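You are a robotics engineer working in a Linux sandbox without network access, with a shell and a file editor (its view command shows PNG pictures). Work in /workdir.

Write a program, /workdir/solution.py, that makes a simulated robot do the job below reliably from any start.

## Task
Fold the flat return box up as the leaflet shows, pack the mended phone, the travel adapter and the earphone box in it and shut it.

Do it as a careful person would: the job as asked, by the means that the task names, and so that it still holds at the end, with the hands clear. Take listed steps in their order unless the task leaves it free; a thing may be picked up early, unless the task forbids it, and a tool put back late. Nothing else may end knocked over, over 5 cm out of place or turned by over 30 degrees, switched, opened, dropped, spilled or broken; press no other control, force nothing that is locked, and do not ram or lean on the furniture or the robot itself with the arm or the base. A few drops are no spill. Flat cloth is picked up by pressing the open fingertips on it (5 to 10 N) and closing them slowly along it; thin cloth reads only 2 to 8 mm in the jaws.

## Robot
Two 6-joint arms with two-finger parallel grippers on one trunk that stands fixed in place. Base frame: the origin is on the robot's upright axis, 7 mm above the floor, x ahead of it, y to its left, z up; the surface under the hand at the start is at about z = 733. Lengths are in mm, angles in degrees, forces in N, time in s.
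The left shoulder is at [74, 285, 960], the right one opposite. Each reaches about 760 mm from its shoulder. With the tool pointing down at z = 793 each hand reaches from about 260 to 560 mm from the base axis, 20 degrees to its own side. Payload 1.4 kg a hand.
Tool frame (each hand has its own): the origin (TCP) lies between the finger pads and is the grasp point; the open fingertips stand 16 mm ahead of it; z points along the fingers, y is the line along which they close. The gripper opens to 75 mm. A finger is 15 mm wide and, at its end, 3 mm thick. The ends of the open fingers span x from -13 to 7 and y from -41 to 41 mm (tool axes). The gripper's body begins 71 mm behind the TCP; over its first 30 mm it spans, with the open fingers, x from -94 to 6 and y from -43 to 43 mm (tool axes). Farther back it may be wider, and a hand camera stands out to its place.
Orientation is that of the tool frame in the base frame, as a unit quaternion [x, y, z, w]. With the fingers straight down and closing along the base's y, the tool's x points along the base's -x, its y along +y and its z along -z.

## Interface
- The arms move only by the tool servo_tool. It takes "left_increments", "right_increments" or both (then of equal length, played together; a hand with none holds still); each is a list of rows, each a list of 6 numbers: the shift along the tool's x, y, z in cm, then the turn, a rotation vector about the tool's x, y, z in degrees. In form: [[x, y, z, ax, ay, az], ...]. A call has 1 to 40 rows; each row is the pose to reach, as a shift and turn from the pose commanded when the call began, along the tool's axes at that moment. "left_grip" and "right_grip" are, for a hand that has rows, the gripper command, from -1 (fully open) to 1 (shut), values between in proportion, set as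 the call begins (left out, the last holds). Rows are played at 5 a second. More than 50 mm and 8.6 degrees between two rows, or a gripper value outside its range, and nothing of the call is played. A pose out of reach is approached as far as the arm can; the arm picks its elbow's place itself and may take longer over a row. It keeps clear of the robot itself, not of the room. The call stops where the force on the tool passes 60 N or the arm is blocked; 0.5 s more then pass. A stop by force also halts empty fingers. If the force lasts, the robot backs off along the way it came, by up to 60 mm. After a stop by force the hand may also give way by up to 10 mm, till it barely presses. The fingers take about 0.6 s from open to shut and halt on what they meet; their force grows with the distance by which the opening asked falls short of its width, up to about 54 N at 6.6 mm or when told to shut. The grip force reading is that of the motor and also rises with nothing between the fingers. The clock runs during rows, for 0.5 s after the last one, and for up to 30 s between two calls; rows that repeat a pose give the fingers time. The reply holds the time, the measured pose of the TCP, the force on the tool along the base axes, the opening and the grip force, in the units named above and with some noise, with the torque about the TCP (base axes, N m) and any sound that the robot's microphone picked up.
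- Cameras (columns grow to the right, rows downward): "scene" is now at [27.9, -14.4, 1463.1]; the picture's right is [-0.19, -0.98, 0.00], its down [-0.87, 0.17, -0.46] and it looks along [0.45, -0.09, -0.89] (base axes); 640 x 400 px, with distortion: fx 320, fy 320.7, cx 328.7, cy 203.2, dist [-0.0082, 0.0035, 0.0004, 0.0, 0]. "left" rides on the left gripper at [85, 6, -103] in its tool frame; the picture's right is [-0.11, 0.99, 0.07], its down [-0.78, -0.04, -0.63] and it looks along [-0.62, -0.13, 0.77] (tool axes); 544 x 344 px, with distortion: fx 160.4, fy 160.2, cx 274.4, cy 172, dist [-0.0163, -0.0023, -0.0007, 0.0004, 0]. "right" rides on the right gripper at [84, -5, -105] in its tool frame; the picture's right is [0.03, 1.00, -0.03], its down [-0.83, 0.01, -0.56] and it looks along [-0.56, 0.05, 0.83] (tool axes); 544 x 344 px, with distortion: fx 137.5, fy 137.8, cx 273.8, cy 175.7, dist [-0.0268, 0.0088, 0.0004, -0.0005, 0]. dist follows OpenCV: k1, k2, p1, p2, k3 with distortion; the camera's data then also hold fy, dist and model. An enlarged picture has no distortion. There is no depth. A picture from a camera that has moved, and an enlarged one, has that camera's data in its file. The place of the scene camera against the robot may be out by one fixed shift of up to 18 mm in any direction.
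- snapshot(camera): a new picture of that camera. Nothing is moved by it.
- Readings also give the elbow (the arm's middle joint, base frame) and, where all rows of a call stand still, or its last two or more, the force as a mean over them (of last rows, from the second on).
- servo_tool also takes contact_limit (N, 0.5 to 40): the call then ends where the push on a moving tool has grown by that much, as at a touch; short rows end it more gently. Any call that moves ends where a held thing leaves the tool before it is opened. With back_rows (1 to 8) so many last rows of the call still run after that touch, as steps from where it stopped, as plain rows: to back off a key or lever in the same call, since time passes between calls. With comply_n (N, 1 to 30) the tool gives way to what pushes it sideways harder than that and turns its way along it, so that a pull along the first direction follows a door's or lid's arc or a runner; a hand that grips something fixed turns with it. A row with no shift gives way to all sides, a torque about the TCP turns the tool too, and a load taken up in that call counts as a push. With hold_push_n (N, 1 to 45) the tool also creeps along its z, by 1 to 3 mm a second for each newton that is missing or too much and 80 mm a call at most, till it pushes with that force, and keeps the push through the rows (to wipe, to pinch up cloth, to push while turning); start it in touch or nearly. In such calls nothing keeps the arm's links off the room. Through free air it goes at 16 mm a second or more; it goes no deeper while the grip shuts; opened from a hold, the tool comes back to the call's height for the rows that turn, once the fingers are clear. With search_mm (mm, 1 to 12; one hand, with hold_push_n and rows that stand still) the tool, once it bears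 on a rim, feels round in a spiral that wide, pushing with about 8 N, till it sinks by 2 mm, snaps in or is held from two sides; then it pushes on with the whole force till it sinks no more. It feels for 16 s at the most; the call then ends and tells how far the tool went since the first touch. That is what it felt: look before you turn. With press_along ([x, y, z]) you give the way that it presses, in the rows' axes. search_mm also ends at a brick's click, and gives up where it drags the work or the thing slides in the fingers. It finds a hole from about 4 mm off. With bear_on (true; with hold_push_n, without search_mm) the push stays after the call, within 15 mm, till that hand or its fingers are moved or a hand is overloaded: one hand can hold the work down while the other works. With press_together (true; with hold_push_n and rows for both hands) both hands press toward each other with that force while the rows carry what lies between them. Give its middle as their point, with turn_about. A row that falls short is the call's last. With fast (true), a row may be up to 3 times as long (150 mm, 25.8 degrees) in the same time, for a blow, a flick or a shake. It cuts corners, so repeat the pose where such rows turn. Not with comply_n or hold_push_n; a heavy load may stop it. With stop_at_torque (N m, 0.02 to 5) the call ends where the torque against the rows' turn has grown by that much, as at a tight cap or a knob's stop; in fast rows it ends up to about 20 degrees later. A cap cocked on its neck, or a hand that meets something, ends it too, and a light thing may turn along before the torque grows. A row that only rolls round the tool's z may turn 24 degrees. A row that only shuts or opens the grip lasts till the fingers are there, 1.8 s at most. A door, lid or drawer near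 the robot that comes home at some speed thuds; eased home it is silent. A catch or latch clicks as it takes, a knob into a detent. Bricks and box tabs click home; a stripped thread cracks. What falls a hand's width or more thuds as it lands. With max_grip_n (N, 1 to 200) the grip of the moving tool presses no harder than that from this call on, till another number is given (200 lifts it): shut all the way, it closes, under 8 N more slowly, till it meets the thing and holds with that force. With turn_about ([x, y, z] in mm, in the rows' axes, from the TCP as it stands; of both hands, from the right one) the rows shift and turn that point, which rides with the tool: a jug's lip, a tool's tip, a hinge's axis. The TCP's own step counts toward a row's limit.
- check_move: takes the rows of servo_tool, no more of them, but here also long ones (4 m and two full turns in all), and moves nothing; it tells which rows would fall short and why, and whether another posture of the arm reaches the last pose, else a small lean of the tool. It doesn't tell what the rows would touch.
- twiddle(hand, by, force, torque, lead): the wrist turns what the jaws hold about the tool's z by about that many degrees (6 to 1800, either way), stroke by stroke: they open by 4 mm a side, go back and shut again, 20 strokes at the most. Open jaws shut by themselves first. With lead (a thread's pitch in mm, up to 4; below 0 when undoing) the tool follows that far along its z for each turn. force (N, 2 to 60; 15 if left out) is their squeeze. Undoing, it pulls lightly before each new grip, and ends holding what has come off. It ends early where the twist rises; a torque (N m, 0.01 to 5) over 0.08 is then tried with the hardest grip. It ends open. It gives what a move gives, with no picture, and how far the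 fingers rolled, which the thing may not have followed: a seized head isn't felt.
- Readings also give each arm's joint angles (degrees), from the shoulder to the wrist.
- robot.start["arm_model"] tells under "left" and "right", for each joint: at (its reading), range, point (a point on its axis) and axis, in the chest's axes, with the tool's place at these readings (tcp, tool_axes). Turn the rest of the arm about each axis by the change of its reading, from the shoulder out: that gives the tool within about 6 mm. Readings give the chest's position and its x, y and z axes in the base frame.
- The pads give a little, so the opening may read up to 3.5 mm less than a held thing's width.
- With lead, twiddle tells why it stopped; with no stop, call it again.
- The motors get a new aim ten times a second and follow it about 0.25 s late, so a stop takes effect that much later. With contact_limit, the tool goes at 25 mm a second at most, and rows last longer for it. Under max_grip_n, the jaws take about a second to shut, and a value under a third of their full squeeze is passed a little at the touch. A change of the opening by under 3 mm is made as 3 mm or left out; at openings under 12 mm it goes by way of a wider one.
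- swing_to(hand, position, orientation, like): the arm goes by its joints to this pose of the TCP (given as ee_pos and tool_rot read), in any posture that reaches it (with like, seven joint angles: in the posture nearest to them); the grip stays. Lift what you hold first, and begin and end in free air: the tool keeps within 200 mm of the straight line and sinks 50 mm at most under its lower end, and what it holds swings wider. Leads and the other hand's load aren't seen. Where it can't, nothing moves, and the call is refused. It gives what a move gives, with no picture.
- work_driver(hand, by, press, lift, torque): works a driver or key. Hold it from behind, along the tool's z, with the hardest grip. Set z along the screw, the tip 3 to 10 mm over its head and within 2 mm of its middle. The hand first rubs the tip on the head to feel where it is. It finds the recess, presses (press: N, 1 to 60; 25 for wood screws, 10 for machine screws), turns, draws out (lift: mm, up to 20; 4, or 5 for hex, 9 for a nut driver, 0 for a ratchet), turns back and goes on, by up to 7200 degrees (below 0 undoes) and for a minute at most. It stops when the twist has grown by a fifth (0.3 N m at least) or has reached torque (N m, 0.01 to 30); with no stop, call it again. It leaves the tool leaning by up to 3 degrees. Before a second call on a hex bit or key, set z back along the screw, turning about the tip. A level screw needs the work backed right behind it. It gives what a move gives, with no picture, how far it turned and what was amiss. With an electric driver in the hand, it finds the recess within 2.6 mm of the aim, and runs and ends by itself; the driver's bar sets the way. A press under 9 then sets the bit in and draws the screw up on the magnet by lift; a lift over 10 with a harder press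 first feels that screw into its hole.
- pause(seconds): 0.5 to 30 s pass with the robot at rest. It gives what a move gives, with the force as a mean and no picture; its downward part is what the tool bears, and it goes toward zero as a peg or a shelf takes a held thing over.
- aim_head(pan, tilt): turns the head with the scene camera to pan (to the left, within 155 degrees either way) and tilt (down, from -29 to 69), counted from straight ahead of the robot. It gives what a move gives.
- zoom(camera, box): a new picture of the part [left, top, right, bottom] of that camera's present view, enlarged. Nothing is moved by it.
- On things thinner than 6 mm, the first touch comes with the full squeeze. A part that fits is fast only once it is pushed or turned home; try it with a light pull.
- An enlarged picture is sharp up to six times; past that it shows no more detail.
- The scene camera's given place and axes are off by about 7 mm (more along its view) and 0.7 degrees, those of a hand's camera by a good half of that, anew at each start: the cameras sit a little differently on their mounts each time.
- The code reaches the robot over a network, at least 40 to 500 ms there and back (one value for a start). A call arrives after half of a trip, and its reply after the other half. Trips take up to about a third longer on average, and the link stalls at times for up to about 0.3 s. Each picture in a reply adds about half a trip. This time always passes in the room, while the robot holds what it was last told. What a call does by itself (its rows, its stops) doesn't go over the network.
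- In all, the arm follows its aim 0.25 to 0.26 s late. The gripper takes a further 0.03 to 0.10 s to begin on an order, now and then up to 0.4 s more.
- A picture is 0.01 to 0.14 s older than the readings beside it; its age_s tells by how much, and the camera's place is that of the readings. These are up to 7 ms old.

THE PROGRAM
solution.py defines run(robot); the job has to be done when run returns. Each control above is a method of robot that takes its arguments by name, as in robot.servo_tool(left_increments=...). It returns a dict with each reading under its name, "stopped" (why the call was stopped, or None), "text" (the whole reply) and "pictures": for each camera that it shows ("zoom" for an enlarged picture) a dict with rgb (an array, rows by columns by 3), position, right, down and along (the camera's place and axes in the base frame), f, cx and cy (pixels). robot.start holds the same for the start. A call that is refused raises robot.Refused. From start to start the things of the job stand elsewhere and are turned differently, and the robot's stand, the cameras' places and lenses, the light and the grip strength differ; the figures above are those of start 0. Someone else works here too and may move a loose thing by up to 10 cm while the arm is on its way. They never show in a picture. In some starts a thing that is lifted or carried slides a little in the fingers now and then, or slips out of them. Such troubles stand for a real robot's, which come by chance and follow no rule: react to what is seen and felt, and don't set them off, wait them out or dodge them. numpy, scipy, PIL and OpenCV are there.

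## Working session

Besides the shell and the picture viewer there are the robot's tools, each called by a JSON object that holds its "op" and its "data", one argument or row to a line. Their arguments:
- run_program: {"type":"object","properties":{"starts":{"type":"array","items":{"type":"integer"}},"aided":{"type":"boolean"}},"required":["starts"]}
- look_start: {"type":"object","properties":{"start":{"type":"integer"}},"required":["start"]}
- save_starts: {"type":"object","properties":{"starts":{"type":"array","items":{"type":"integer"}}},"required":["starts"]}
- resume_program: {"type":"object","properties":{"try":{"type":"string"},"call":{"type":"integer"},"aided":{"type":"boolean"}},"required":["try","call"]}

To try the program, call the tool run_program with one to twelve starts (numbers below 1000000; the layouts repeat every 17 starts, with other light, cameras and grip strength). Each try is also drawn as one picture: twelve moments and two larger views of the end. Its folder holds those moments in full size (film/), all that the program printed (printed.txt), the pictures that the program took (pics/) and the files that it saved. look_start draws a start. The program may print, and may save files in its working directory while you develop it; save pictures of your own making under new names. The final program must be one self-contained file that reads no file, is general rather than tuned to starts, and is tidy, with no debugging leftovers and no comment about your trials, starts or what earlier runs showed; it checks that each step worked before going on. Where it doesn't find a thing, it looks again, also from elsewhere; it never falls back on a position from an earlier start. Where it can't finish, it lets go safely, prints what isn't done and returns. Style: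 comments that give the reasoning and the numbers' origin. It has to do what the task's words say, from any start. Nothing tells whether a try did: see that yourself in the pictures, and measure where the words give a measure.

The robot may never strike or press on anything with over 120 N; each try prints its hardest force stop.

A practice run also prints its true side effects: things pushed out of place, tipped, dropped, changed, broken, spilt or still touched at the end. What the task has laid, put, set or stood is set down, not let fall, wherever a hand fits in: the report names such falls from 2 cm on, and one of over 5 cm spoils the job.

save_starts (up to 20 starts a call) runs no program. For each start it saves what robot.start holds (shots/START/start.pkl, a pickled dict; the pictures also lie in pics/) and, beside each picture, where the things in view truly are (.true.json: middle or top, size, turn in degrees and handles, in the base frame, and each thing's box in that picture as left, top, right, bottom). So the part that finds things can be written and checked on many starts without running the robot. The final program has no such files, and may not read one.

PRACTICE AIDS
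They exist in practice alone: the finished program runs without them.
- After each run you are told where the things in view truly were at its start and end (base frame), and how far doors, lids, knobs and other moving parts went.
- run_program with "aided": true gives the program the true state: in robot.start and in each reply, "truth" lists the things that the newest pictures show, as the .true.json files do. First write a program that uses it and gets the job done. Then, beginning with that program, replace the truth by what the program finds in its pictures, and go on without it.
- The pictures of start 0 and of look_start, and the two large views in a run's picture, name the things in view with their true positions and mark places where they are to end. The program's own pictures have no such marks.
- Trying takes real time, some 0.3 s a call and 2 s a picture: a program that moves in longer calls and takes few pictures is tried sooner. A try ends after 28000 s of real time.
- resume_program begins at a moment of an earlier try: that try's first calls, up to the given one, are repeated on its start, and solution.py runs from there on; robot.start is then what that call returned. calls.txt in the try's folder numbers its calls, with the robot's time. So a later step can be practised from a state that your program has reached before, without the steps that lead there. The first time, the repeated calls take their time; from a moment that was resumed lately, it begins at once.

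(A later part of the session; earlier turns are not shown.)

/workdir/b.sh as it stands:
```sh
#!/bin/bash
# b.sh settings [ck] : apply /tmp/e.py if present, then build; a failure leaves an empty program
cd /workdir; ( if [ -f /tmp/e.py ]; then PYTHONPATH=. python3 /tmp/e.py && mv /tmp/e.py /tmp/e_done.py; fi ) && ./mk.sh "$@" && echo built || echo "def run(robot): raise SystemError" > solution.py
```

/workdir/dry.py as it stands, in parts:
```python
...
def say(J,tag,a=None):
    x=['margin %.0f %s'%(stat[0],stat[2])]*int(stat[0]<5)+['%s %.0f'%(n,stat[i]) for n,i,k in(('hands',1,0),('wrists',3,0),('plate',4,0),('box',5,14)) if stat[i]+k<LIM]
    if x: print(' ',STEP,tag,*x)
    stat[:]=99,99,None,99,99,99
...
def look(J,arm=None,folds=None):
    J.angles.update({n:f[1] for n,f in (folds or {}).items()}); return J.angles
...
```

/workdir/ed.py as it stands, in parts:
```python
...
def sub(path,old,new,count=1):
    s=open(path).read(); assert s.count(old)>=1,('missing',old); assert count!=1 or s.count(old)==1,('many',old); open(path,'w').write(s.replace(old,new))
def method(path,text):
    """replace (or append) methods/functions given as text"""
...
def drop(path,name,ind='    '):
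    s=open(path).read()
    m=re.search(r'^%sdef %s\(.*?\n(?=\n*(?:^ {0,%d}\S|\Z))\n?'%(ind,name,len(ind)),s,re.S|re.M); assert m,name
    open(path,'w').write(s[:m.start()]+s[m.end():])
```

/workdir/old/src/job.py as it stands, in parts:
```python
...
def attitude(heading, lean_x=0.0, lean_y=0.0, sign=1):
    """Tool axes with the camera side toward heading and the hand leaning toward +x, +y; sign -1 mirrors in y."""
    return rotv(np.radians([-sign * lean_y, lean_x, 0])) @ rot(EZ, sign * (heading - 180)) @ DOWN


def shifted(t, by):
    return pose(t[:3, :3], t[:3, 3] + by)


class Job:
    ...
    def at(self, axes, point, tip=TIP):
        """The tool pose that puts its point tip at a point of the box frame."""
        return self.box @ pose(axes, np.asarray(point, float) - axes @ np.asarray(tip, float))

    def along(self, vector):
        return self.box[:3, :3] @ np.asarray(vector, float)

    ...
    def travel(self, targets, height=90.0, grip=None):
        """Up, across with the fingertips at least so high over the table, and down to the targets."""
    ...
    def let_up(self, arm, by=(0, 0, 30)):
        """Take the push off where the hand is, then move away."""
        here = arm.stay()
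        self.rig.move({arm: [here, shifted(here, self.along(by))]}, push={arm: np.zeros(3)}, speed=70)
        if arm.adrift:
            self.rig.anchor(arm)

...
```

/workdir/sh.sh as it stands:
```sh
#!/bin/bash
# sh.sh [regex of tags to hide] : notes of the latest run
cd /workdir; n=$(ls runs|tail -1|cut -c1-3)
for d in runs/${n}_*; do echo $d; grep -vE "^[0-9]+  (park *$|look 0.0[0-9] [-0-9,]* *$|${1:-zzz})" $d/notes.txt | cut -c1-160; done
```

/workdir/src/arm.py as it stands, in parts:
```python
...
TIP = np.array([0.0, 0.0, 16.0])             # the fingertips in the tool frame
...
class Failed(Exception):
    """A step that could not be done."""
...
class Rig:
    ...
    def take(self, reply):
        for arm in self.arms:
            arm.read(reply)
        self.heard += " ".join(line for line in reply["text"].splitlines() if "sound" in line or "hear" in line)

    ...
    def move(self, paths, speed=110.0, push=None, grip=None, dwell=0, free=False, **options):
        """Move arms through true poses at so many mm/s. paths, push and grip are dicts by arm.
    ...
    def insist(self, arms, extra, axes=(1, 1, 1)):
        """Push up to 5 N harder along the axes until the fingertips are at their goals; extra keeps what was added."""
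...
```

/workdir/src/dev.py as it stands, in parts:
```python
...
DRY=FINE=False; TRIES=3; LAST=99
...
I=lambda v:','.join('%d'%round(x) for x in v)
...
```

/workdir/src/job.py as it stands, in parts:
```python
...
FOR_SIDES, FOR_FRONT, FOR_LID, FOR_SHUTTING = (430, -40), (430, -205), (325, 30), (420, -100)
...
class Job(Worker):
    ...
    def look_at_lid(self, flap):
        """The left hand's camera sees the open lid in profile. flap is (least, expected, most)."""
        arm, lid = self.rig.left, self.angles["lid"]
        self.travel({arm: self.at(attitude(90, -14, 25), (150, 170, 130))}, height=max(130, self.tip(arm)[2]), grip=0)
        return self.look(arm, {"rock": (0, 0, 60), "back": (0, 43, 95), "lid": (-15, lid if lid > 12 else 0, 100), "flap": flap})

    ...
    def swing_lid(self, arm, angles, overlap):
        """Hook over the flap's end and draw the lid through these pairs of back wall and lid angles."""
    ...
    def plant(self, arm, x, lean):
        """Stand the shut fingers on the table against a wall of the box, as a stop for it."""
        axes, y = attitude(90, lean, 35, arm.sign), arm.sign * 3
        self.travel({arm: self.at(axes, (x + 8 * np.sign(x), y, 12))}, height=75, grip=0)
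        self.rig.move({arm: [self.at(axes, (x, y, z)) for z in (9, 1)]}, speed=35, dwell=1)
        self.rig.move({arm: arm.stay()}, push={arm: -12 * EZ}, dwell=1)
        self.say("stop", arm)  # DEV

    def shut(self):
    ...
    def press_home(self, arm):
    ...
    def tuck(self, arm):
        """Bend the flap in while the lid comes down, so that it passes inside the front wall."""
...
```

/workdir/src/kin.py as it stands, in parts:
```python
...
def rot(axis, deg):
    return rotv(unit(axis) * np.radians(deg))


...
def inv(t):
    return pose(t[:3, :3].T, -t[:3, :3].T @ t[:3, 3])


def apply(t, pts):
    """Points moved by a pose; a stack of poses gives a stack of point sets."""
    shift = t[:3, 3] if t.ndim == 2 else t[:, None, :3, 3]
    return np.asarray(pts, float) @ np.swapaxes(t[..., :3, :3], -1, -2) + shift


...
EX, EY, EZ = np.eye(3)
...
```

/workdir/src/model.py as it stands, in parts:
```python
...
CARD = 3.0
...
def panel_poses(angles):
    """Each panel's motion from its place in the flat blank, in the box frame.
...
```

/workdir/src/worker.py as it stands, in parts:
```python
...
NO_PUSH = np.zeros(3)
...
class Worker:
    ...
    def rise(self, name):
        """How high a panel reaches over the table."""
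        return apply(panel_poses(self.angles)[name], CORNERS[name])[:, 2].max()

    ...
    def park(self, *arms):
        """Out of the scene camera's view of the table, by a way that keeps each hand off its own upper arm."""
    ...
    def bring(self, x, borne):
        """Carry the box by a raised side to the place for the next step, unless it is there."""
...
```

```bash
cd /workdir && cat src/arm.py src/dev.py
```

```text
# ---------------------------------------------------------------- arms
DOWN = np.diag([-1.0, 1.0, -1.0])            # fingers straight down, closing along y
TIP = np.array([0.0, 0.0, 16.0])             # the fingertips in the tool frame
OPEN = 75.0
# The joints act as springs (N m per radian): a lead of J^T F / stiffness gives the force F within a fifth.
STIFFNESS = np.array([80, 80, 80, 10, 10, 10.0])
# Degrees by which a joint trails its aim through friction; first guess, refined from each free move.
FRICTION = np.array([0.3, 1.15, 0.9, 0.7, 0.55, 0.55])
# Expected size of the reading's errors: joint zeros (degrees), place of the arm's foot (mm), camera mount
# (mm, degrees) and sag (degrees per N m).
ERROR_SIZE = np.r_[[1, 1, 1, 4, 3, 3], [20] * 3, [3] * 3, [0.4] * 3, [0.01, 0.15, 0.15, 0.7, 1, 0.1]]
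ERROR_MEAN = np.r_[np.zeros(15), [0, 0.06, 0.05, 0.5, 0.9, 0]]


class Failed(Exception):
    """A step that could not be done."""


class Arm:
    """One arm: maps true poses to the motors' readings, and keeps track of what it was told."""

    adrift = False       # after a stop the commanded pose is known only to some millimetres

    def __init__(self, name, start):
        self.name = name
        self.sign = 1 if name == "left" else -1
        self.kin = Kinematics(start["arm_model"][name], np.array(start["chest position"]))
        self.errors = ERROR_MEAN.copy()
        self.sightings = []
        self.read(start)
        self.mount = inv(self.reading) @ View(start["pictures"][name]).given
        self.commanded = self.reading
        self.q_goal = self.q.copy()
        self.slide = np.zeros(6)             # -1..1: the way each joint last moved
        self.push = np.zeros(3)              # force that the fingertips are asked to exert
        self.trim = np.zeros(6)
        self.lag_sums = np.tile(np.diag([3.0, 6.0]), (6, 1, 1)), np.c_[3.0 * FRICTION, np.zeros(6)]

    def read(self, reply):
        self.reading = pose(Rotation.from_quat(reply[self.name + "_tool_rot"]).as_matrix(), reply[self.name + "_ee_pos"])
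        q = np.array(reply[self.name + "_joint angles"], float)[REAL]
        # The angles are rounded to 0.1 degrees; the position reading is finer.
        t, j = self.kin.jacobian(q)
        j = np.radians(j[:3])
        self.q = q + j.T @ np.linalg.solve(j @ j.T + 3 * np.eye(3), self.reading[:3, 3] - t[:3, 3])
        self.force = np.array(reply[self.name + "_force"], float)
        self.width = float(reply[self.name + "_width"])

    def gravity(self, q):
        """Rough torque of the arm's own weight on each joint (N m); only its shape matters."""
        t, p, a = self.kin.chain(q)
        centres = np.array([p[0], (p[1] + p[2]) / 2, (p[2] + p[3]) / 2, p[4], p[5], apply(t, (-44, 0, -95))])
        mass = np.array([0, 1.5, 1.0, 0.45, 0.4, 0.6])
        moment = np.cumsum((centres * mass[:, None])[::-1], 0)[::-1] - p * np.cumsum(mass[::-1])[::-1, None]
        return 0.00981 * (moment[:, 0] * a[:, 1] - moment[:, 1] * a[:, 0])

    def true_pose(self, q, errors=None, load=None):
        e = self.errors if errors is None else errors
        t = self.kin.forward(q + e[:6] + e[15:] * (self.gravity(q) if load is None else load))
        t[:3, 3] += e[6:9]
        return t

    def solve(self, target, near=None):
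        """Motor angles that truly put the tool at the target, or None."""
        near = self.q_goal if near is None else near
        q = self.kin.inverse(pose(target[:3, :3], target[:3, 3] - self.errors[6:9]), near + self.errors[:6])
        return None if q is None else q - self.errors[:6] - self.errors[15:] * self.gravity(q - self.errors[:6])

    def reach(self, target, near):
        """Like solve, but far out the fingers point outward as much as it takes to keep the elbow bent."""
        tip = apply(target, TIP)
        across = np.cross(tip - self.kin.point[0], EZ)
        for tilt in np.arange(0, 40, 1.5):
            q = self.solve(turn_about(across, tip, tilt) @ target, near)
            if q is not None and q[2] > 38:
                return q
        return None

    def margin(self, q):
        """Degrees to the nearest joint stop, by the reading or in truth."""
        return -90.0 if q is None else min(self.kin.margin(q), self.kin.margin(q + self.errors[:6]))

    @property
    def now(self):
        return self.true_pose(self.q)

    @property
    def goal(self):
        return self.true_pose(self.q_goal)

    def stay(self):
        """Take the place where the arm has come to rest as its goal."""
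        self.q_goal = self.q.copy()
        return self.now

    def camera(self, q):
        return self.true_pose(q) @ self.mount @ twist(self.errors[9:15])

    def lag(self):
        """Per joint: degrees lost to friction, and a constant lag."""
        return np.linalg.solve(self.lag_sums[0], self.lag_sums[1][..., None])[..., 0].T

    def friction_scale(self, q):
        """The shoulder's friction grows with its load, by about 8 percent per N m."""
        scale = np.ones(6)
        scale[1] = 1 + 0.08 * (abs(self.gravity(q)[1]) - 10)
        return scale

    def aim(self, q, push):
        """Take q as the next goal; returns the pose to command so that the arm gets there despite friction."""
        self.slide = np.clip(self.slide + (q - self.q_goal) / 0.15, -1, 1)
        self.q_goal, self.push = q, push
        t, j = self.kin.jacobian(q)
        torque = (j[:3].T @ push + j[3:].T @ np.cross(t[:3, :3] @ TIP, push)) / 1000
        friction, constant = self.lag()
        self.q_aim = q + friction * self.friction_scale(q) * self.slide + constant + self.trim \
            + np.degrees(torque / STIFFNESS)
        self.q_aim = np.clip(self.q_aim, self.kin.range[:, 0] + 0.7, self.kin.range[:, 1] - 0.7)
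        return self.kin.forward(self.q_aim)

    def learn_friction(self, moved):
        """After a move through free air, what the joints still lack is their friction."""
        x = np.c_[self.slide * self.friction_scale(self.q), np.ones(6)]
        use = moved & (np.abs(self.q - self.q_goal) < 1.2)
        self.lag_sums[0][use] += (x[:, :, None] * x[:, None, :])[use]
        self.lag_sums[1][use] += (x * (self.q_aim - self.q)[:, None])[use]

    def calibrate(self):
        """Fit the errors to all sightings (motor angles, true camera pose, its covariance)."""
        loads = [self.gravity(s[0]) for s in self.sightings]
        # The joints' play (about 0.7 mm, 0.15 degrees at the camera) adds to each picture's own uncertainty.
        play = np.diag([0.7] * 3 + [0.15] * 3) ** 2
        white = [np.linalg.inv(np.linalg.cholesky(s[2] + play)) for s in self.sightings]

        def residuals(z):
            e = ERROR_MEAN + z * ERROR_SIZE
            mount = self.mount @ twist(e[9:15])
            d = [inv(s[1]) @ self.true_pose(s[0], e, g) @ mount for s, g in zip(self.sightings, loads)]
            return np.array([w @ np.r_[t[:3, 3], np.degrees(cv2.Rodrigues(t[:3, :3])[0].ravel())] for w, t in zip(white, d)])

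        z = (self.errors - ERROR_MEAN) / ERROR_SIZE
        for turn in range(5):
            r = residuals(z)
            weight = np.repeat(1 / (1 + (r ** 2).sum(1) / (1e6 if turn < 2 else 30)), 6)
            j = np.stack([(residuals(z + 0.01 * e) - r).ravel() / 0.01 for e in np.eye(len(z))], 1)
            z = z - np.linalg.solve(j.T @ (j * weight[:, None]) + np.eye(len(z)), j.T @ (weight * r.ravel()) + z)
        self.errors = ERROR_MEAN + z * ERROR_SIZE
        return np.sqrt((residuals(z) ** 2).mean(1))


class Rig:
    """Both arms and the cameras."""

    carrying = False

    def __init__(self, robot):
        self.robot = robot
        self.left, self.right = Arm("left", robot.start), Arm("right", robot.start)
        self.arms = (self.left, self.right)
        self.heard = ""

    def other(self, arm):
        return self.right if arm is self.left else self.left

    def take(self, reply):
        for arm in self.arms:
            arm.read(reply)
        self.heard += " ".join(line for line in reply["text"].splitlines() if "sound" in line or "hear" in line)

    def play(self, aims, grips=None, **options):
        """Send one commanded pose per row for each arm named."""
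        while aims:
            count = min(40, max(len(rows) for rows in aims.values()))
            call = dict(options)
            for arm, rows in aims.items():
                rows = (rows + rows[-1:] * count)[:count]
                steps = [inv(arm.commanded) @ t for t in rows]
                call[arm.name + "_increments"] = [np.r_[t[:3, 3] / 10, np.degrees(rotvec_of(t[:3, :3]))].tolist() for t in steps]
                if grips and arm in grips:
                    call[arm.name + "_grip"] = float(np.clip(1 - 2 * grips[arm] / OPEN, -1, 1))
                if any(d > 48 or a > 8.3 for d, a in map(gap, [arm.commanded] + rows, rows)):
                    call["fast"] = True      # friction leads that change sign can lengthen a row
                arm.commanded = rows[-1]
            reply = self.robot.servo_tool(**call)
            self.take(reply)
            if not reply["stopped"] and not any("out of reach" in key for key in reply):
                aims = {arm: rows[count:] for arm, rows in aims.items() if len(rows) > count}
                continue
            # Any stop makes both arms take their measured poses as their commands.
            self.left.adrift = self.right.adrift = True
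            if "left the tool" in str(reply["stopped"]) and not self.carrying:
                # Card that only slid between the jaws counts as a lost load: go on from that row.
                row = int((re.findall(r"row (\d+)", reply["stopped"]) or [count])[0]) - 1
                rest = {arm: aims.get(arm, [])[row:] or [arm.commanded] for arm in self.arms}
                aims = {arm: [blend(arm.reading, rows[0], s) for s in (0.25, 0.5, 0.75)] + rows for arm, rows in rest.items()}
                for arm in self.arms:
                    arm.commanded = arm.reading
                continue
            self.robot.note("STOP", reply["stopped"], [reply[k] for k in reply if "out of reach" in k])  # DEV
            for arm in self.arms:
                arm.commanded, arm.q_goal, arm.push = arm.reading, arm.q.copy(), np.zeros(3)
            raise Failed(f"a move was cut short: {reply['stopped'] or 'out of reach'}")

    def move(self, paths, speed=110.0, push=None, grip=None, dwell=0, free=False, **options):
        """Move arms through true poses at so many mm/s. paths, push and grip are dicts by arm.

        push is one force, or one for each pose of the path; it stays until another is given.
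        """
        aims, moved = {}, {}
        for arm, path in paths.items():
            path = [path] if isinstance(path, np.ndarray) else list(path)
            forces = np.broadcast_to(np.asarray((push or {}).get(arm, arm.push), float), (len(path), 3))
            rows, a, fa, q = [], arm.goal, arm.push, arm.q_goal
            for b, fb in zip(path, forces):
                distance, angle = gap(a, b)
                n = max(1, int(np.ceil(max(distance / (speed / 5), angle / 5, np.linalg.norm(fb - fa) / 4) - 0.01)))
                steps = np.arange(1.0, n + 1)
                if b is path[-1] and distance / n > 12:      # the soft arm overshoots a sudden halt
                    steps = np.r_[steps[:-1], n - 0.5, n - 0.2, n - 0.06, n]
                for s in steps / n:
                    q = arm.reach(blend(a, b, s), q)
                    if arm.kin.margin(q) < (0 if s == 1 else -20):       # on the way, a joint may wait at its stop
                        raise Failed(f"the {arm.name} arm cannot reach a pose")
                    rows.append((q, fa + (fb - fa) * s))
                a, fa = b, fb
            aims[arm] = rows
        for arm, rows in aims.items():
            track = np.array([arm.q_goal] + [r[0] for r in rows])
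            arm.trim = np.where(np.abs(track - track[0]).max(0) > 2, 0, arm.trim)
            last = track[-1] - track[max(0, len(track) - 4)]
            moved[arm] = (np.abs(last) > 1) & ((track[-1] - track[-2]) * np.sign(last) > 0.2)
            aims[arm] = [arm.aim(*r) for r in rows + rows[-1:] * dwell]
        self.play(aims, grip, **options)
        if free:
            for arm in aims:
                arm.learn_friction(moved[arm])

    def insist(self, arms, extra, axes=(1, 1, 1)):
        """Push up to 5 N harder along the axes until the fingertips are at their goals; extra keeps what was added."""
        for _ in range(2):
            lack = {arm: (apply(arm.goal, TIP) - apply(arm.now, TIP)) * axes for arm in arms}
            if max(map(np.linalg.norm, lack.values())) < 4:
                return
            more = {arm: np.clip(extra[arm] + 0.2 * lack[arm], -5, 5) for arm in arms}      # an arm gives 0.28 N a mm
            self.move({arm: arm.goal for arm in arms}, push={arm: arm.push + more[arm] - extra[arm] for arm in arms}, dwell=1)
            extra.update(more)

    def settle(self, arm, within=1.5):
        """In free air: nudge the joints that rest off their goal."""
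        for _ in range(3):
            if np.linalg.norm(apply(arm.now, TIP) - apply(arm.goal, TIP)) < within:
                return
            lack = arm.q_goal - arm.q
            off = np.abs(lack) > np.array([0.1, 0.1, 0.12, 0.25, 0.25, 0.5])
            same = off & (np.sign(lack) == arm.slide)
            arm.trim = np.where(same, np.clip(arm.trim + lack, -1, 1), np.where(off, 0, arm.trim))
            arm.slide = np.where(off, np.sign(lack), arm.slide)
            # A joint at rest holds half as much again as a sliding one: one row of extra lead breaks it loose.
            kick = 0.5 * FRICTION * arm.slide * off
            last = arm.aim(arm.q_goal, arm.push)
            self.play({arm: [arm.kin.forward(arm.q_aim + kick), last, last]})

    def hand_view(self, arm, box=None):
        """A picture of the hand's camera, placed by the calibrated arm."""
        if box is None:
            view = View(self.robot.snapshot(camera=arm.name)["pictures"][arm.name])
        else:
            view = View(self.robot.zoom(camera=arm.name, box=box)["pictures"]["zoom"])
        q = arm.kin.inverse(view.given @ inv(arm.mount), arm.q)
        view.q = arm.q if q is None else q
        view.pose = arm.camera(view.q)
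        return view

    def anchor(self, arm):
        """In free air: rows are relative, so restate the commanded pose by the one call that takes it whole."""
        try:
            self.take(self.robot.swing_to(hand=arm.name, position=arm.commanded[:3, 3].tolist(), like=np.insert(arm.q, 2, 0).tolist(),
                                          orientation=Rotation.from_matrix(arm.commanded[:3, :3]).as_quat().tolist()))
            arm.adrift = False
        except self.robot.Refused:
            self.robot.note("ANCHOR REFUSED")  # DEV
            pass

import pickle, time, traceback, base64, zlib, io, sys
DRY=FINE=False; TRIES=3; LAST=99
class Rec:
    """dev only: records calls"""
    def __init__(s, robot):
        s.r=robot; s.start=robot.start; s.Refused=robot.Refused; s.log=[]; s.truth={}; s.upd(robot.start); s.txt=[]; s.n=0; s.looks=[]; s.said=''
    def upd(s,r):
        s.seen=set()
        for t in r.get('truth') or []:
            n=t['name'].replace('flat return box ','').replace('flat return box','box'); s.truth[n]=t; s.seen.add(n)
    def __getattr__(s,n):
        f=getattr(s.r,n)
        def g(**k):
            s.n+=1; r=f(**k); s.log.append((n,k,{k:v for k,v in r.items() if k!='pictures'},s.n)); s.upd(r); return r
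        return g
    def note(s,*a):
        s.txt.append('%d '%s.n+' '.join(str(np.round(x,1).tolist()).replace(' ','') if isinstance(x,(np.ndarray,float)) else str(x) for x in a))
    def save(s):
        pickle.dump(s.log,open('log.pkl','wb')); pickle.dump(s.looks,open('looks.pkl','wb')); open('notes.txt','w').write('\n'.join(s.txt)+'\n')
TN={'front':'front wall','top':'wall top','inner':'inner wall','back':'back wall','flap':'lid flap','left wing':'left lid wing','right wing':'right lid wing','phone':'mended phone'}
I=lambda v:','.join('%d'%round(x) for x in v)
ab=lambda n:''.join(w[0] for w in n.split()) if ' ' in n else n
def boxT(J,raw=False):
    b=J.robot.truth['box']; R=rot(EZ,b['yaw']+90); t=np.radians(b['tilt']); T=pose(R,np.array(b['centre'])-R@[71.5*(1-np.cos(t)),0,1.5+71.5*np.sin(t)])
    return T if raw else J.W@T
def trueA(J):
    T=J.robot.truth; A={n:T[TN.get(n,n)]['now'] for n in FOLDS if TN.get(n,n) in T}; A['rock']=T['box']['tilt']; A['back']=A.get('back',0)-A['rock']; return A
def _zero(J):
    if 'box' in J.robot.truth: J.W=J.box@inv(boxT(J,1)); J.robot.note('blank',I(J.box[:3,3]),int(yaw_of(J.box)),'off',I(J.box[:3,3]-boxT(J,1)[:3,3]))
def _say(J,tag,a=None):
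    G=J.rig; x=[]
    if hasattr(J,'W'):
        d=inv(J.box)@boxT(J); A=trueA(J); old=J.__dict__.setdefault('_old',{}); ch={n:v for n,v in A.items() if abs(v-old.get(n,0))>2}; old.update(ch)
        off=np.r_[d[:2,3],yaw_of(d)]; x=['%s=%.0f'%(ab(n),v) for n,v in ch.items()]+(['BOX '+I(off)] if abs(off).max()>2.5 else [])
        for it in(PHONE,ADAPTER,EARPHONES):
            t=J.robot.truth.get(TN.get(it.name,it.name))
            if t:
                if np.abs(np.subtract(t['centre'],old.setdefault(it.name,t['centre']))).max()>1: x.append('%s@%s y%d t%d'%(ab(it.name),I(apply(inv(boxT(J,1)),t['centre'])),t['yaw']-yaw_of(boxT(J,1)),t['tilt'])); old[it.name]=t['centre']
    J.robot.note(' '+tag,*([a.name[0],I(J.tip(a)),'F',I(J.box[:3,:3].T@a.force)]+['w%.0f'%a.width]*int(a.width>1) if a else []),*x,G.heard[J.__dict__.get('_h',0):]); J._h=len(G.heard)
def _saw(J,scene,close,box,angles,folds,guess):
    R=J.robot; aided=hasattr(J,'W'); A=trueA(J) if aided else {}; d=inv(boxT(J) if aided else J.box)@box
    R.looks.append(dict(n=R.n,views=[(s.view.given,s.view.pose) for s in [scene]+close],pal=dict(J.palettes),box0=J.box,guess=guess,folds=folds,box=box,angles=angles,T=boxT(J) if aided else None,A=A))
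    bad=aided and (max(abs(d[0,3]),abs(d[1,3]),2*abs(yaw_of(d)))>3 or any(abs(angles[n]-A.get(n,0))>9 for n in folds))
    R.note('LOOK!' if bad else ' look','%.2f'%scene.misfit(box,angles),I([*d[:2,3],yaw_of(d)]),*['%s %.0f'%(ab(n),angles[n])+('/%.0f'%A[n] if n in A else '') for n in folds])
def _spotted(J,tag,item,match,place):
    t=J.robot.truth.get(TN.get(item.name,item.name))
    J.robot.note(' '+tag,ab(item.name),'%.2f'%match,I([*apply(inv(place)@J.W,t['centre'])[:2],(yaw_of(place)-t['yaw']+90)%180-90]) if t else I([*(inv(J.box)@place)[:2,3],yaw_of(inv(J.box)@place)]))
def _trouble(J):
    J.robot.note('AT',*[f.name+':%d'%f.lineno for f in traceback.extract_tb(sys.exc_info()[2])[1:]])
Worker.say=_say; Worker.saw=_saw; Worker.zero=_zero; Worker.spotted=_spotted; Worker.trouble=_trouble
def freeze(J,i):
    class P(pickle.Pickler):
        def persistent_id(s,o):
            if o is J.robot: return 'robot'
            if isinstance(o,type) and globals().get(o.__name__) is o and o.__name__!='Rotation': return o.__name__
            if isinstance(o,np.ndarray) and o.size>200000: return 'none'
    f=io.BytesIO(); P(f).dump((J,i,J.robot.n,J.robot.truth)); open('ck_%02d_%d.txt'%(i,J.robot.n),'w').write('\nSTATE=%r\n'%base64.b64encode(zlib.compress(f.getvalue())))
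def thaw(robot,state):
    class U(pickle.Unpickler):
        def persistent_load(s,n): return robot if n=='robot' else globals().get(n)
    J,i,robot.n,T=U(io.BytesIO(zlib.decompress(base64.b64decode(state)))).load(); robot.truth={**T,**robot.truth}; J.table.z=J.box[2,3]; return J,i
def main(robot):
    J,first=thaw(robot,STATE) if 'STATE' in globals() else (Job(robot),0)
    for i,(what,*step) in list(enumerate(J.steps()))[first:]:
        if i>first: freeze(J,i)
        if i>LAST: break
        robot.note(' #',i,step[0].__name__,I([*J.box[:2,3],yaw_of(J.box)]))
        if J.persist(*step): robot.note('GAVE UP',i,what); break
    else: robot.note('DONE')
    J.release(); J.park(*J.rig.arms); J.zoom(J.box[:3,3]+(30,0,30),180); J.say('end')
def run(robot):
    R=Rec(robot)
    try: main(R)
    except Exception:
        e=sys.exc_info(); R.note('EXC %r '%e[1]+' '.join(f.name+':%d'%f.lineno for f in traceback.extract_tb(e[2])))
    R.save()
```

```bash
cd /workdir && ./sh.sh | sed -E 's/(phone|eb|ta)@[^ ]+ y[^ ]+ t0 //g' | awk '$1>=414' | head -50; cat dry.py; ls runs/078_start21 runs/078_start21/film; cat src/table.py
```

```text
runs/078_start21
414  in box eb 1.64 0,1,0
414  # 16 shut 420,-7,-2
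417  look 0.09 2,1,0 rock 0/0 back 42/43 lid 2/0 flap 52/58
420  stop r -80,-5,4 F -1,0,11 
422  hook l 199,6,153 F 4,-1,1 flap=74 
423  swing l 141,4,182 F 1,0,1 flap=71 
424  swing l 74,7,187 F 3,-1,1 back=86 lid=6 flap=61 
425  swing l 14,7,184 F 1,-1,1 back=90 lid=12 flap=74 
426  swing l -27,8,162 F 1,-1,-1 back=51 lid=6 
431 LOOK! 0.01 1,0,0 back 40/40 lid 6/6 flap 58/74
431 AT shut:1367
433 AGAIN shut the lid has slipped from the finger
434  park back=40 
437  look 0.09 1,1,0 rock 0/0 back 41/40 lid 4/6 flap 52/58
440  stop r -79,-4,4 F -2,-2,13 flap=58 
442  hook l 197,6,151 F 4,0,1 flap=75 
443  swing l 140,4,180 F 2,0,1 back=60 lid=10 flap=67 
444  swing l 70,8,183 F 3,-2,1 back=84 lid=12 flap=58 rbe=89 
445  swing l 11,6,183 F 2,-1,1 back=90 lid=18 flap=64 
446  swing l -23,8,165 F 1,0,2 lid=28 flap=72 
451  look 0.02 1,1,0 back 93/90 lid 26/29 flap 77/73
455  stop r 98,-2,3 F 1,0,14 lbe=90 
457  tuck l -41,6,145 F 0,1,1 lid=37 flap=79 
460  tuck l -59,8,116 F -1,1,0 lid=29 flap=58 
463  tuck l -59,7,98 F -1,0,1 
466  tuck l -52,5,91 F 1,0,0 
469  tuck l -48,5,83 F 0,1,1 
472  tuck l -50,6,65 F 0,0,1 
475  tuck l -56,7,49 F 0,1,1 
477  stop off l -52,11,47 F 1,-1,4 back=74 lid=23 BOX -3,-1,-1 
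478  on lid r 4,-30,44 F 2,0,3 back=90 BOX -63,9,-14 
479  tuck off r 3,-30,43 F 1,0,2 BOX -63,9,-14 
480  down r -18,-42,16 F 2,-1,4 BOX -80,13,-17 
481  down r -29,-51,3 F 3,1,14 BOX -90,15,-19 
482  down r -30,-53,2 F 3,1,16 BOX -90,15,-19 
483  press r -30,-53,2 F 3,0,17 BOX -90,15,-19 
484  free r -30,-55,89 F 0,0,-1 back=77 flap=46 BOX -90,15,-19 
485  park back=44 lid=17 lbe=87 BOX -91,13,-21 
488 LOOK! 0.51 76,1,13 back 59/44 lid 21/17 flap 100/46
489 LOOK! 0.01 -3,0,1 back 43/44 lid 20/17 flap 40/46
489 AGAIN shut it did not hold
489  park BOX 3,0,-1 
492  look 0.01 0,1,1 rock 0/0 back 46/44 lid 13/17 flap 52/46
495 STOP None ["row 3 (row 3: the arm would meet the robot's body; short by 18.0 mm and 4.0 degrees)"]
495 AT shut:1359 plant:1352 move:759 play:728
496 STOP None ["row 1 (row 1: the arm would meet the robot's body; short by 9.0 mm and 1.0 degrees)"]
499 STOP None ["row 1 (row 1: the arm would meet the robot's body; short by 10.0 mm and 1.0 degrees)"]
504 AGAIN shut a move was cut short: out of reach
504 GAVE UP 16 shutting the lid
"""dry run of solution.py (needs STATE): reach margins and arm-arm clearance per step"""
import sys,pickle
from scipy.spatial import cKDTree
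exec(open('/workdir/solution.py').read()); DRY=True
def boxpts(x0,x1,y0,y1,z0,z1,d=12):
    g=np.stack(np.meshgrid(*[np.linspace(a,b,max(2,int(abs(b-a)/d)+1)) for a,b in((x0,x1),(y0,y1),(z0,z1))]),-1).reshape(-1,3); return g
def cyl(a,b,r):
    u=unit(b-a); v=unit(np.cross(u,[.3,.5,.8])); w=np.cross(u,v); th=np.linspace(0,6.28,14)
    return np.vstack([a+(b-a)*s+rr*(np.outer(np.cos(th),v)+np.outer(np.sin(th),w)) for s in np.linspace(0,1,int(np.linalg.norm(b-a)/14)+2) for rr in ((r,r/2) if s in(0,1) else (r,))])
def handpts(w):
    P=[]
    for z in np.arange(16,-73,-8.):
        x=np.interp(-z,[-16,0,15,30,42],[-8,-28,-46,-66,-95]); th=np.interp(-z,[-16,0,15,30,42,70],[2.5,6,11,18,27,30])
        for s in(1,-1): P.append(boxpts(x,6,s*w/2,s*(w/2+th),z,z))
    P+=[boxpts(-95,6,-46,46,-60,-80),cyl(np.array([-44,0,-75.]),np.array([-44,0,-195.]),30),boxpts(-98,-74,-16,16,-80,-110),boxpts(-15,75,-6,6,-119,-131),boxpts(73,104,-16,16,-105,-140)]
    return np.vstack(P)
def cloud(a,q,true=True):
    e=a.errors*true
    t,p,ax=a.kin.chain(q+e[:6]); p=p+e[6:9]; T=a.true_pose(q,e); c=apply(T,(-44,0,-165))
    return apply(T,handpts(a.width)),np.vstack([cyl(c,c+100*ax[4],45),cyl(p[3]-45*ax[3],p[3]+45*ax[3],45),cyl(p[2],p[3],55),cyl(p[3],c+70*ax[4],40)])
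TRACK=[]; import os; MODES=eval(os.environ.get('M','(1,0)'))
def boxcloud(B,angles,skip=('floor',)):
    out=[]
    for n,T in panel_poses(angles).items():
        if n in skip: continue
        o=np.array(PANELS[n][3],np.float32); g=boxpts(o[:,0].min(),o[:,0].max(),o[:,1].min(),o[:,1].max(),1.5,1.5,4)[::2]
        out.append(apply(B@T,g[[cv2.pointPolygonTest(o,(float(p[0]),float(p[1])),True)>-.5 for p in g]]))
    return np.vstack(out)
class Fake:
    truth={}; seen=set(); Refused=KeyError
    def __init__(s,n):
        import glob,json
        s.start=pickle.load(open(f'/workdir/shots/{n}/start.pkl','rb')); s.T={t['name']:t for f in glob.glob(f'/workdir/shots/{n}/pics/*.true.json') for t in json.load(open(f))['things']}
    def note(s,*a): pass
    def __getattr__(s,n): return lambda **k:None
stat=[99,99,None,99,99,99]; JOB=[]; _i=Job.__init__
def init(J,*a): _i(J,*a); JOB.append(J)
Job.__init__=init; CL={}
_aim=Arm.aim
def aim(a,q,push): _aim(a,q,push); return q,a.q_aim.copy()
def play(G,aims,grips=None,**o):
    for a,w in (grips or {}).items(): a.width=w if o.get('max_grip_n',200)==200 else 3 if o['max_grip_n']==20 else ITEM.size[1]
    n=max(map(len,aims.values()),default=0)
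    for i in range(n):
        for a,r in aims.items():
            a.q,a.q_aim=r[min(i,len(r)-1)]; m=a.margin(a.q)
            if m<stat[0]: stat[0]=m; stat[2]=(a.name,np.round(a.q).tolist())
        if (n-1-i)%3: continue
        TRACK.append([None]+[(a.q.copy(),a.width) for a in G.arms])
        J=JOB[0]; key=(J.box.tobytes(),str(J.angles))
        if key not in CL: CL[key]=cKDTree(boxcloud(J.box,J.angles))
        for a in G.arms:
            P=np.vstack(cloud(a,a.q)); P=P[np.linalg.norm(P-apply(a.now,TIP),axis=1)>65]; stat[5]=min(stat[5],CL[key].query(P,distance_upper_bound=60)[0].min())
        for true in MODES:
            A,B=[cloud(a,a.q if true else a.q_aim,true) for a in G.arms]
            stat[1]=min(stat[1],cKDTree(A[0]).query(B[0],distance_upper_bound=60)[0].min())
            stat[3]=min(stat[3],cKDTree(np.vstack(A)).query(B[1],distance_upper_bound=60)[0].min(),cKDTree(B[0]).query(A[1],distance_upper_bound=60)[0].min())
            P=np.vstack(A+B); stat[4]=min(stat[4],np.hypot(np.maximum(P[:,0]-145,0),np.maximum(abs(P[:,2]-885)-15,0)).min())
    return True
Arm.aim=aim; Rig.play=play; Arm.learn_friction=lambda *a:0; Rig.settle=lambda *a,**k:0; Rig.take=lambda *a:0
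LIM=float(os.environ.get('LIM',16)); OFF=np.array(eval(os.environ.get('OFF','0,0')))
def say(J,tag,a=None):
    x=['margin %.0f %s'%(stat[0],stat[2])]*int(stat[0]<5)+['%s %.0f'%(n,stat[i]) for n,i,k in(('hands',1,0),('wrists',3,0),('plate',4,0),('box',5,14)) if stat[i]+k<LIM]
    if x: print(' ',STEP,tag,*x)
    stat[:]=99,99,None,99,99,99
Worker.say=say
class S:
    def __init__(s,J): s.J=J
    def find_item(s,it,z,w):
        global ITEM; ITEM=it; t=s.J.robot.T[TN.get(it.name,it.name)]; return 2,flat_pose(*t['centre'][:2],z,t['yaw'])
def look(J,arm=None,folds=None):
    J.angles.update({n:f[1] for n,f in (folds or {}).items()}); return J.angles
def find_blank(J):
    J.park(*J.rig.arms)
    if J.table: return
    b=J.robot.T['flat return box']; J.box=flat_pose(*b['centre'],b['yaw']+90); J.table=T=Table.__new__(Table); T.top=T.taken=PLAN[...,0]*0
    T.station=lambda x,b,yaw=0:flat_pose(*(np.array([max(x,float(os.environ.get('EDGE',0))-b),-10.])+OFF),J.box[2,3],yaw); T.room=lambda p:40
def calibrate(J,poses):
    for arm in J.rig.arms:
        k=0
        for point,*turn in poses:
            target=tip_at(attitude(*turn, arm.sign), J.box[:3, 3] + np.multiply(point, (1, arm.sign, 1)))
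            if J.can_reach(arm,target): J.rig.move({arm:target},speed=160); k+=1; J.say('cal%d'%k)
        if k<len(poses): print('  poses',k,len(poses))
        J.park(arm)
Worker.look=look; Worker.find_blank=find_blank; Worker.calibrate=calibrate; Worker.zoom=Worker.hand_sight=lambda J,*a:S(J); Job.packed=lambda *a:(True,None)
_s=Arm.solve
def solve(a,t,near=None):
    global LASTP; q=_s(a,t,near); LASTP=(a.name,np.round(t[:3,3]),q if q is None else np.round(q)); return q
Arm.solve=solve
if __name__=='__main__':
    which=eval(sys.argv[1])
    for n in sys.argv[2:]:
        print('layout',n); JOB.clear(); J=Job(Fake(n))
        try:
            for STEP,(what,f,*a) in enumerate(J.steps()):
                if STEP in which: f(*a)
                elif STEP==0: J.find_blank(); J.box=J.table.station(420,-100); stat[:]=99,99,None,99,99,99
                elif STEP in(1,2): J.angles[a[0].name+' side']=90
                elif STEP in(3,4,5,6): J.angles[f'{a[0].name} {a[1]} ear']=85
                elif STEP==7: J.angles.update(front=90,top=81,inner=98)
                elif STEP==12: J.angles.update(dict.fromkeys(FOLDS,88),back=42,lid=0,flap=53,rock=0)
        except Failed as e: print(STEP,e,[f.name+':%d'%f.lineno for f in traceback.extract_tb(sys.exc_info()[2])][1:-1],LASTP)
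runs/078_start21:
calls.txt
ck_15_393.txt
ck_16_414.txt
film
film.png
log.pkl
looks.pkl
notes.txt
pics
printed.txt
solution.py

runs/078_start21/film:
00_784s.png
01_827s.png
02_827s.png
03_872s.png
04_920s.png
05_920s.png
06_970s.png
07_970s.png
08_1022s.png
09_1076s.png
10_1076s.png
11_1093s.png


# ---------------------------------------------------------------- the table
class Table:
    """Where the table bears the box and where other things stand, from a picture with the arms out of the way."""

    def __init__(self, sight, box):
        self.z = z = box[2, 3]
        bare = cv2.morphologyEx(np.uint8(sight.from_above(cv2.erode(sight.table, disc(1)), z) > 0.5), cv2.MORPH_OPEN, disc(2))
        blank = sight.from_above(cv2.dilate(sight.box_mask(box, {}), disc(3)), z) > 0.5
        # The floor may have the table's colour, but the table's dark rim parts them. The blank may cut
        # the top in two, so all parts that reach its middle count, and the hull closes the gaps.
        parts = cv2.connectedComponents(bare, connectivity=4)[1]
        top = np.isin(parts, parts[(bare > 0) & (np.abs(PLAN[..., 0] - 500) < 120) & (np.abs(PLAN[..., 1]) < 430)])
        self.top = cv2.fillConvexPoly(np.zeros_like(bare), cv2.convexHull(cv2.findNonZero(np.uint8(top))), 1)
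        self.taken = (cv2.erode(self.top, disc(3)) > 0) & (sight.from_above(sight.table, z) < 0.3) & ~blank

    def clash(self, yaw):
        """For each place of the box: how much the blank, with 35 mm round it for the fingers, covers other things."""
        depth = np.max([depth_in(yaw, *part) for part in ((-128, 125, 141), (-177, 268, 88), (135, 245, 128))], 0)
        return summed(self.taken, np.clip(1 + depth / 35, 0, 2) ** 3)

    def station(self, x, borne, yaw=0):
        """The clear place nearest to x ahead, with the point so far beyond the box's middle (borne) over the table."""
        off_top = summed(1 - self.top, depth_in(0, borne - 3, borne + 3, 70) > 0)
        cost = self.clash(yaw) + 100 * off_top + ((PLAN[..., 0] - x) / 2) ** 2 + ((PLAN[..., 1] + 5) / 8) ** 2
        return flat_pose(*PLAN[np.unravel_index(cost.argmin(), cost.shape)][:2], self.z, yaw)

    def room(self, point):
        """How far a point is from other things and from the table's rim."""
        return np.linalg.norm(PLAN[self.taken | (self.top == 0)][:, :2] - point[:2], axis=1).min()

    def between_ends(self, points):
        """Whether points keep 35 mm from the table's ends, where a wall may stand."""
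        return all(self.top[np.linalg.norm(PLAN[..., :2] - (np.clip(x, 400, 650), y), axis=-1) < 35].all() for x, y, _ in points)
```

```bash
cd /workdir && cat ed.py && cp -r src old/src_078 && cat > /tmp/e.py <<'EOF'
from ed import *
J='src/job.py'
drop(J,'on_flap')
method(J,'''    def swing_lid(self, arm, start, end):
        """Draw the lid from one slope to another. The back wall's crease is worked already, so it gives way first."""
        path, forces = [], []
        for slope in np.linspace(start, end, 6)[1:]:
            back = min(90, slope - self.angles["lid"] - np.interp(slope, (45, 100), (0, 12)))
            reach, lean = np.interp(slope, (45, 110), (15, 28)), np.interp(slope, (45, 80, 110, 135), (-10, -16, -12, 0))
            path.append(self.astride(arm, back, slope - back, reach, lean))
            forces.append(self.along((-1.6, 0, np.interp(slope, (45, 100), (0, -1.5)))))          # down, or the box tips
        if FINE:  # DEV
            for p, f in zip(path[:-1], forces): self.rig.move({arm: p}, push={arm: f}, speed=50); self.say("fine", arm)  # DEV
            path, forces = path[-1:], forces[-1:]  # DEV
        self.rig.move({arm: path}, push={arm: forces}, speed=50, dwell=1)
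        self.say("swing", arm)  # DEV

    def astride(self, arm, back, lid, reach, lean, width=72.0):
        """The pose with the open jaws over the flap's crease and the far fingertip so far past it, outside the lid."""
        s = arm.sign
        crease = apply(panel_poses({"back": back, "lid": lid})["lid"], (253.5, s * 10, CARD / 2))
        touch = crease + rot(-EY, max(back + lid, 90 - lean)) @ (-reach, 0, -CARD / 2)
        return self.at(rot(EY, lean) @ attitude(90, 0, 35, s), touch, (6, s * width / 2, 16))
''')
method(J,'''    def shut(self):
        """The left hand works the lid. The right one is a stop, first before the box and then behind its back wall."""
        rig, (arm, stop) = self.rig, self.rig.arms
        self.park(stop)
        angles = self.look_at_lid((52 - 8 * self.attempt, 57, 62 + 8 * self.attempt))
        self.bring(*FOR_SHUTTING)
        self.plant(stop, -75, -16)
        back, lid = angles["back"], angles["lid"]
        self.travel({arm: shifted(self.astride(arm, back, lid, 15, -10), self.along(14 * EX))}, height=self.rise("flap") + 25, grip=72)
        self.say("astride", arm)  # DEV
        self.swing_lid(arm, back + lid, 115)
        self.let_up(stop, (-10, -40, 8))
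        axes = attitude(90, 0, 35, stop.sign)
        rig.move({stop: [self.at(axes, p) for p in ((-90, -150, 50), (20, -170, 75))]})
        self.swing_lid(arm, 115, 137)
        angles = self.look(stop, {"back": (30, 90, 100), "lid": (0, 46, 80), "flap": (40, 58, 100)})
        if angles["back"] + angles["lid"] < 120:
            raise Failed("the lid has slipped from the finger")
        rig.move({stop: [self.at(axes, p) for p in ((110, -150, 75), (110, -40, 75))]})
        self.plant(stop, 94, 0)
        self.tuck(arm)
        self.press_home(arm)
        self.let_up(stop, (12, -10, 80))
        self.park(stop)
        self.travel({arm: self.at(attitude(110, -10, 35), (-30, 130, 60))}, height=90)
        angles = self.look(arm, {"back": (30, 88, 95), "lid": (20, 93, 100), "flap": (30, 86, 100)})
        return angles["back"] + angles["lid"] > 172
''')
method(J,'''    def tuck(self, arm):
        """The far finger holds the lid down while the near one bends the flap in, so that it passes inside the front wall."""
        extra = {arm: NO_PUSH}
        # The forces are those of 220 N mm in each crease without friction. From lid = 66 on, the flap lies flat on the pad.
        for lid, reach, lean, width, inward, down in ((60, 30, 8, 72, -1, 2), (60, 31, 7, 50, 0, 2), (62, 37, 1, 47, 5, 3.5), (64, 43, -4, 44, 8, 5),
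                                                      (66, 49, -9, 44, 9, 6), (73, 46, -9, 44, 10, 5), (81, 43, -9, 44, 8, 5)):
            self.rig.move({arm: self.astride(arm, 89, lid + 1, reach, lean, width)}, push={arm: self.along((inward, 0, -down)) + extra[arm]},
                          grip={arm: width}, speed=35, dwell=1)
            self.rig.insist([arm], extra)
            if DRY: self.angles.update(lid=lid, flap=100)  # DEV
            self.say("tuck " + I(apply(inv(self.box) @ arm.goal, TIP)), arm)  # DEV
        if np.linalg.norm(apply(arm.now, TIP) - apply(arm.goal, TIP)) > 9:
            raise Failed("the flap has not gone in")
''')
method(J,'''    def press_home(self, arm):
        """Press with the far finger, the near one before the wall. In 15 s the lid's crease loses much of its spring."""
        rig = self.rig
        rig.move({arm: self.astride(arm, 89, 83, 45, -5)}, push={arm: -6 * EZ}, grip={arm: 72}, speed=50, dwell=1)
        self.say("on lid", arm)  # DEV
        for force in (12, 20, 26):
            rig.move({arm: self.astride(arm, 89, 91, 45, 3)}, push={arm: -force * EZ}, speed=30, dwell=1)
            self.say("down", arm)  # DEV
        rig.take(rig.robot.pause(seconds=15))
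        self.say("press", arm)  # DEV
        self.let_up(arm, (0, 0, 90))
        self.say("free", arm)  # DEV
''')
EOF
./b.sh "FINE=True; TRIES=1" runs/078_start21/ck_16_414.txt && for o in 0,0 12,20 -12,-20; do OFF=$o python3 dry.py "[16]" 4; done
```

```text
import re
def sub(path,old,new,count=1):
    s=open(path).read(); assert s.count(old)>=1,('missing',old); assert count!=1 or s.count(old)==1,('many',old); open(path,'w').write(s.replace(old,new))
def method(path,text):
    """replace (or append) methods/functions given as text"""
    s=open(path).read(); ind=re.match(r'\n*( *)',text).group(1)
    for part in re.split(r'\n+(?=%sdef )'%ind,'\n'+text.strip('\n'))[1:]:
        name=re.match(r' *def (\w+)',part).group(1)
        m=re.search(r'^%sdef %s\(.*?\n(?=\n*(?:^ {0,%d}\S|\Z))'%(ind,name,len(ind)),s,re.S|re.M)
        s=s[:m.start()]+part+'\n'+s[m.end():] if m else s.rstrip('\n')+'\n\n'+('' if ind else '\n')+part+'\n'
    open(path,'w').write(s)

def drop(path,name,ind='    '):
    s=open(path).read()
    m=re.search(r'^%sdef %s\(.*?\n(?=\n*(?:^ {0,%d}\S|\Z))\n?'%(ind,name,len(ind)),s,re.S|re.M); assert m,name
    open(path,'w').write(s[:m.start()]+s[m.end():])
built
layout 4
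  16 swing hands 14
  16 fine hands 5
  16 stop wrists 12 box 1
  16 tuck -51,5,112 wrists 8 box 1
  16 tuck -39,5,109 wrists 7
  16 tuck -35,5,101 wrists 10
  16 tuck -30,5,93 wrists 10
  16 tuck -26,5,86 wrists 14
  16 tuck -32,5,78 wrists 13
  16 tuck -38,5,66 hands 7
  16 on lid hands 4
  16 free wrists 8
  16 park hands 14 wrists 11
layout 4
  16 swing hands 14
  16 fine hands 4
  16 stop wrists 14 box 1
  16 tuck -51,5,112 wrists 11 box 1
  16 tuck -39,5,109 wrists 8
  16 tuck -35,5,101 wrists 9
  16 tuck -30,5,93 wrists 9
  16 tuck -26,5,86 wrists 14
  16 tuck -32,5,78 wrists 13
  16 tuck -38,5,66 hands 12
  16 on lid hands 8 wrists 15
  16 free wrists 8
  16 park hands 13 wrists 13
layout 4
  16 swing hands 14
  16 fine hands 4
  16 stop wrists 10 box 1
  16 tuck -51,5,112 wrists 9 box 1
  16 tuck -39,5,109 wrists 5
  16 tuck -35,5,101 wrists 9
  16 tuck -30,5,93 wrists 9
  16 tuck -26,5,86 wrists 13
  16 tuck -32,5,78 wrists 12
  16 tuck -38,5,66 hands 5
  16 on lid hands 7
  16 free wrists 8
  16 park hands 15 wrists 11
```

```bash
cd /workdir && cat > /tmp/e.py <<'EOF'
from ed import *
J='src/job.py'
sub(J,"(253.5, s * 10, CARD / 2))\n        touch","(253.5, s * 14, CARD / 2))\n        touch")
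sub(J,"rot(EY, lean) @ attitude(90, 0, 35, s), touch","rot(EY, lean) @ attitude(90, 0, np.interp(back + lid, (45, 100), (33, 41)), s), touch")
sub(J,"axes, y = attitude(90, lean, 35, arm.sign), arm.sign * 3","axes, y = attitude(90, lean, 37, arm.sign), arm.sign * 5")
EOF
./b.sh "FINE=True; TRIES=1" runs/078_start21/ck_16_414.txt && for o in 0,0 12,20 -12,-20; do OFF=$o python3 dry.py "[16]" 4; done
```

```text
built
layout 4
  16 swing hands 16
  16 fine hands 4
  16 stop box 1
  16 tuck -51,10,112 box 1
  16 tuck -39,10,110 box 1
  16 tuck -35,10,101 box 1
  16 tuck -30,10,94 box 2
  16 tuck -26,10,87 box 2
  16 tuck -38,10,67 box 1
  16 on lid hands 15
layout 4
  16 swing hands 16
  16 fine hands 5
  16 stop box 1
  16 tuck -51,10,112 box 1
  16 tuck -39,10,110 box 1
  16 tuck -35,10,101 box 1
  16 tuck -30,10,94 box 2
  16 tuck -26,10,87 box 2
  16 tuck -38,10,67 box 1
  16 on lid hands 15
layout 4
  16 swing hands 16
  16 fine hands 3
  16 stop box 1
  16 tuck -51,10,112 box 1
  16 tuck -39,10,110 box 1
  16 tuck -35,10,101 box 1
  16 tuck -30,10,94 box 2
  16 tuck -26,10,87 box 2
  16 tuck -38,10,67 box 1
  16 on lid hands 11
```

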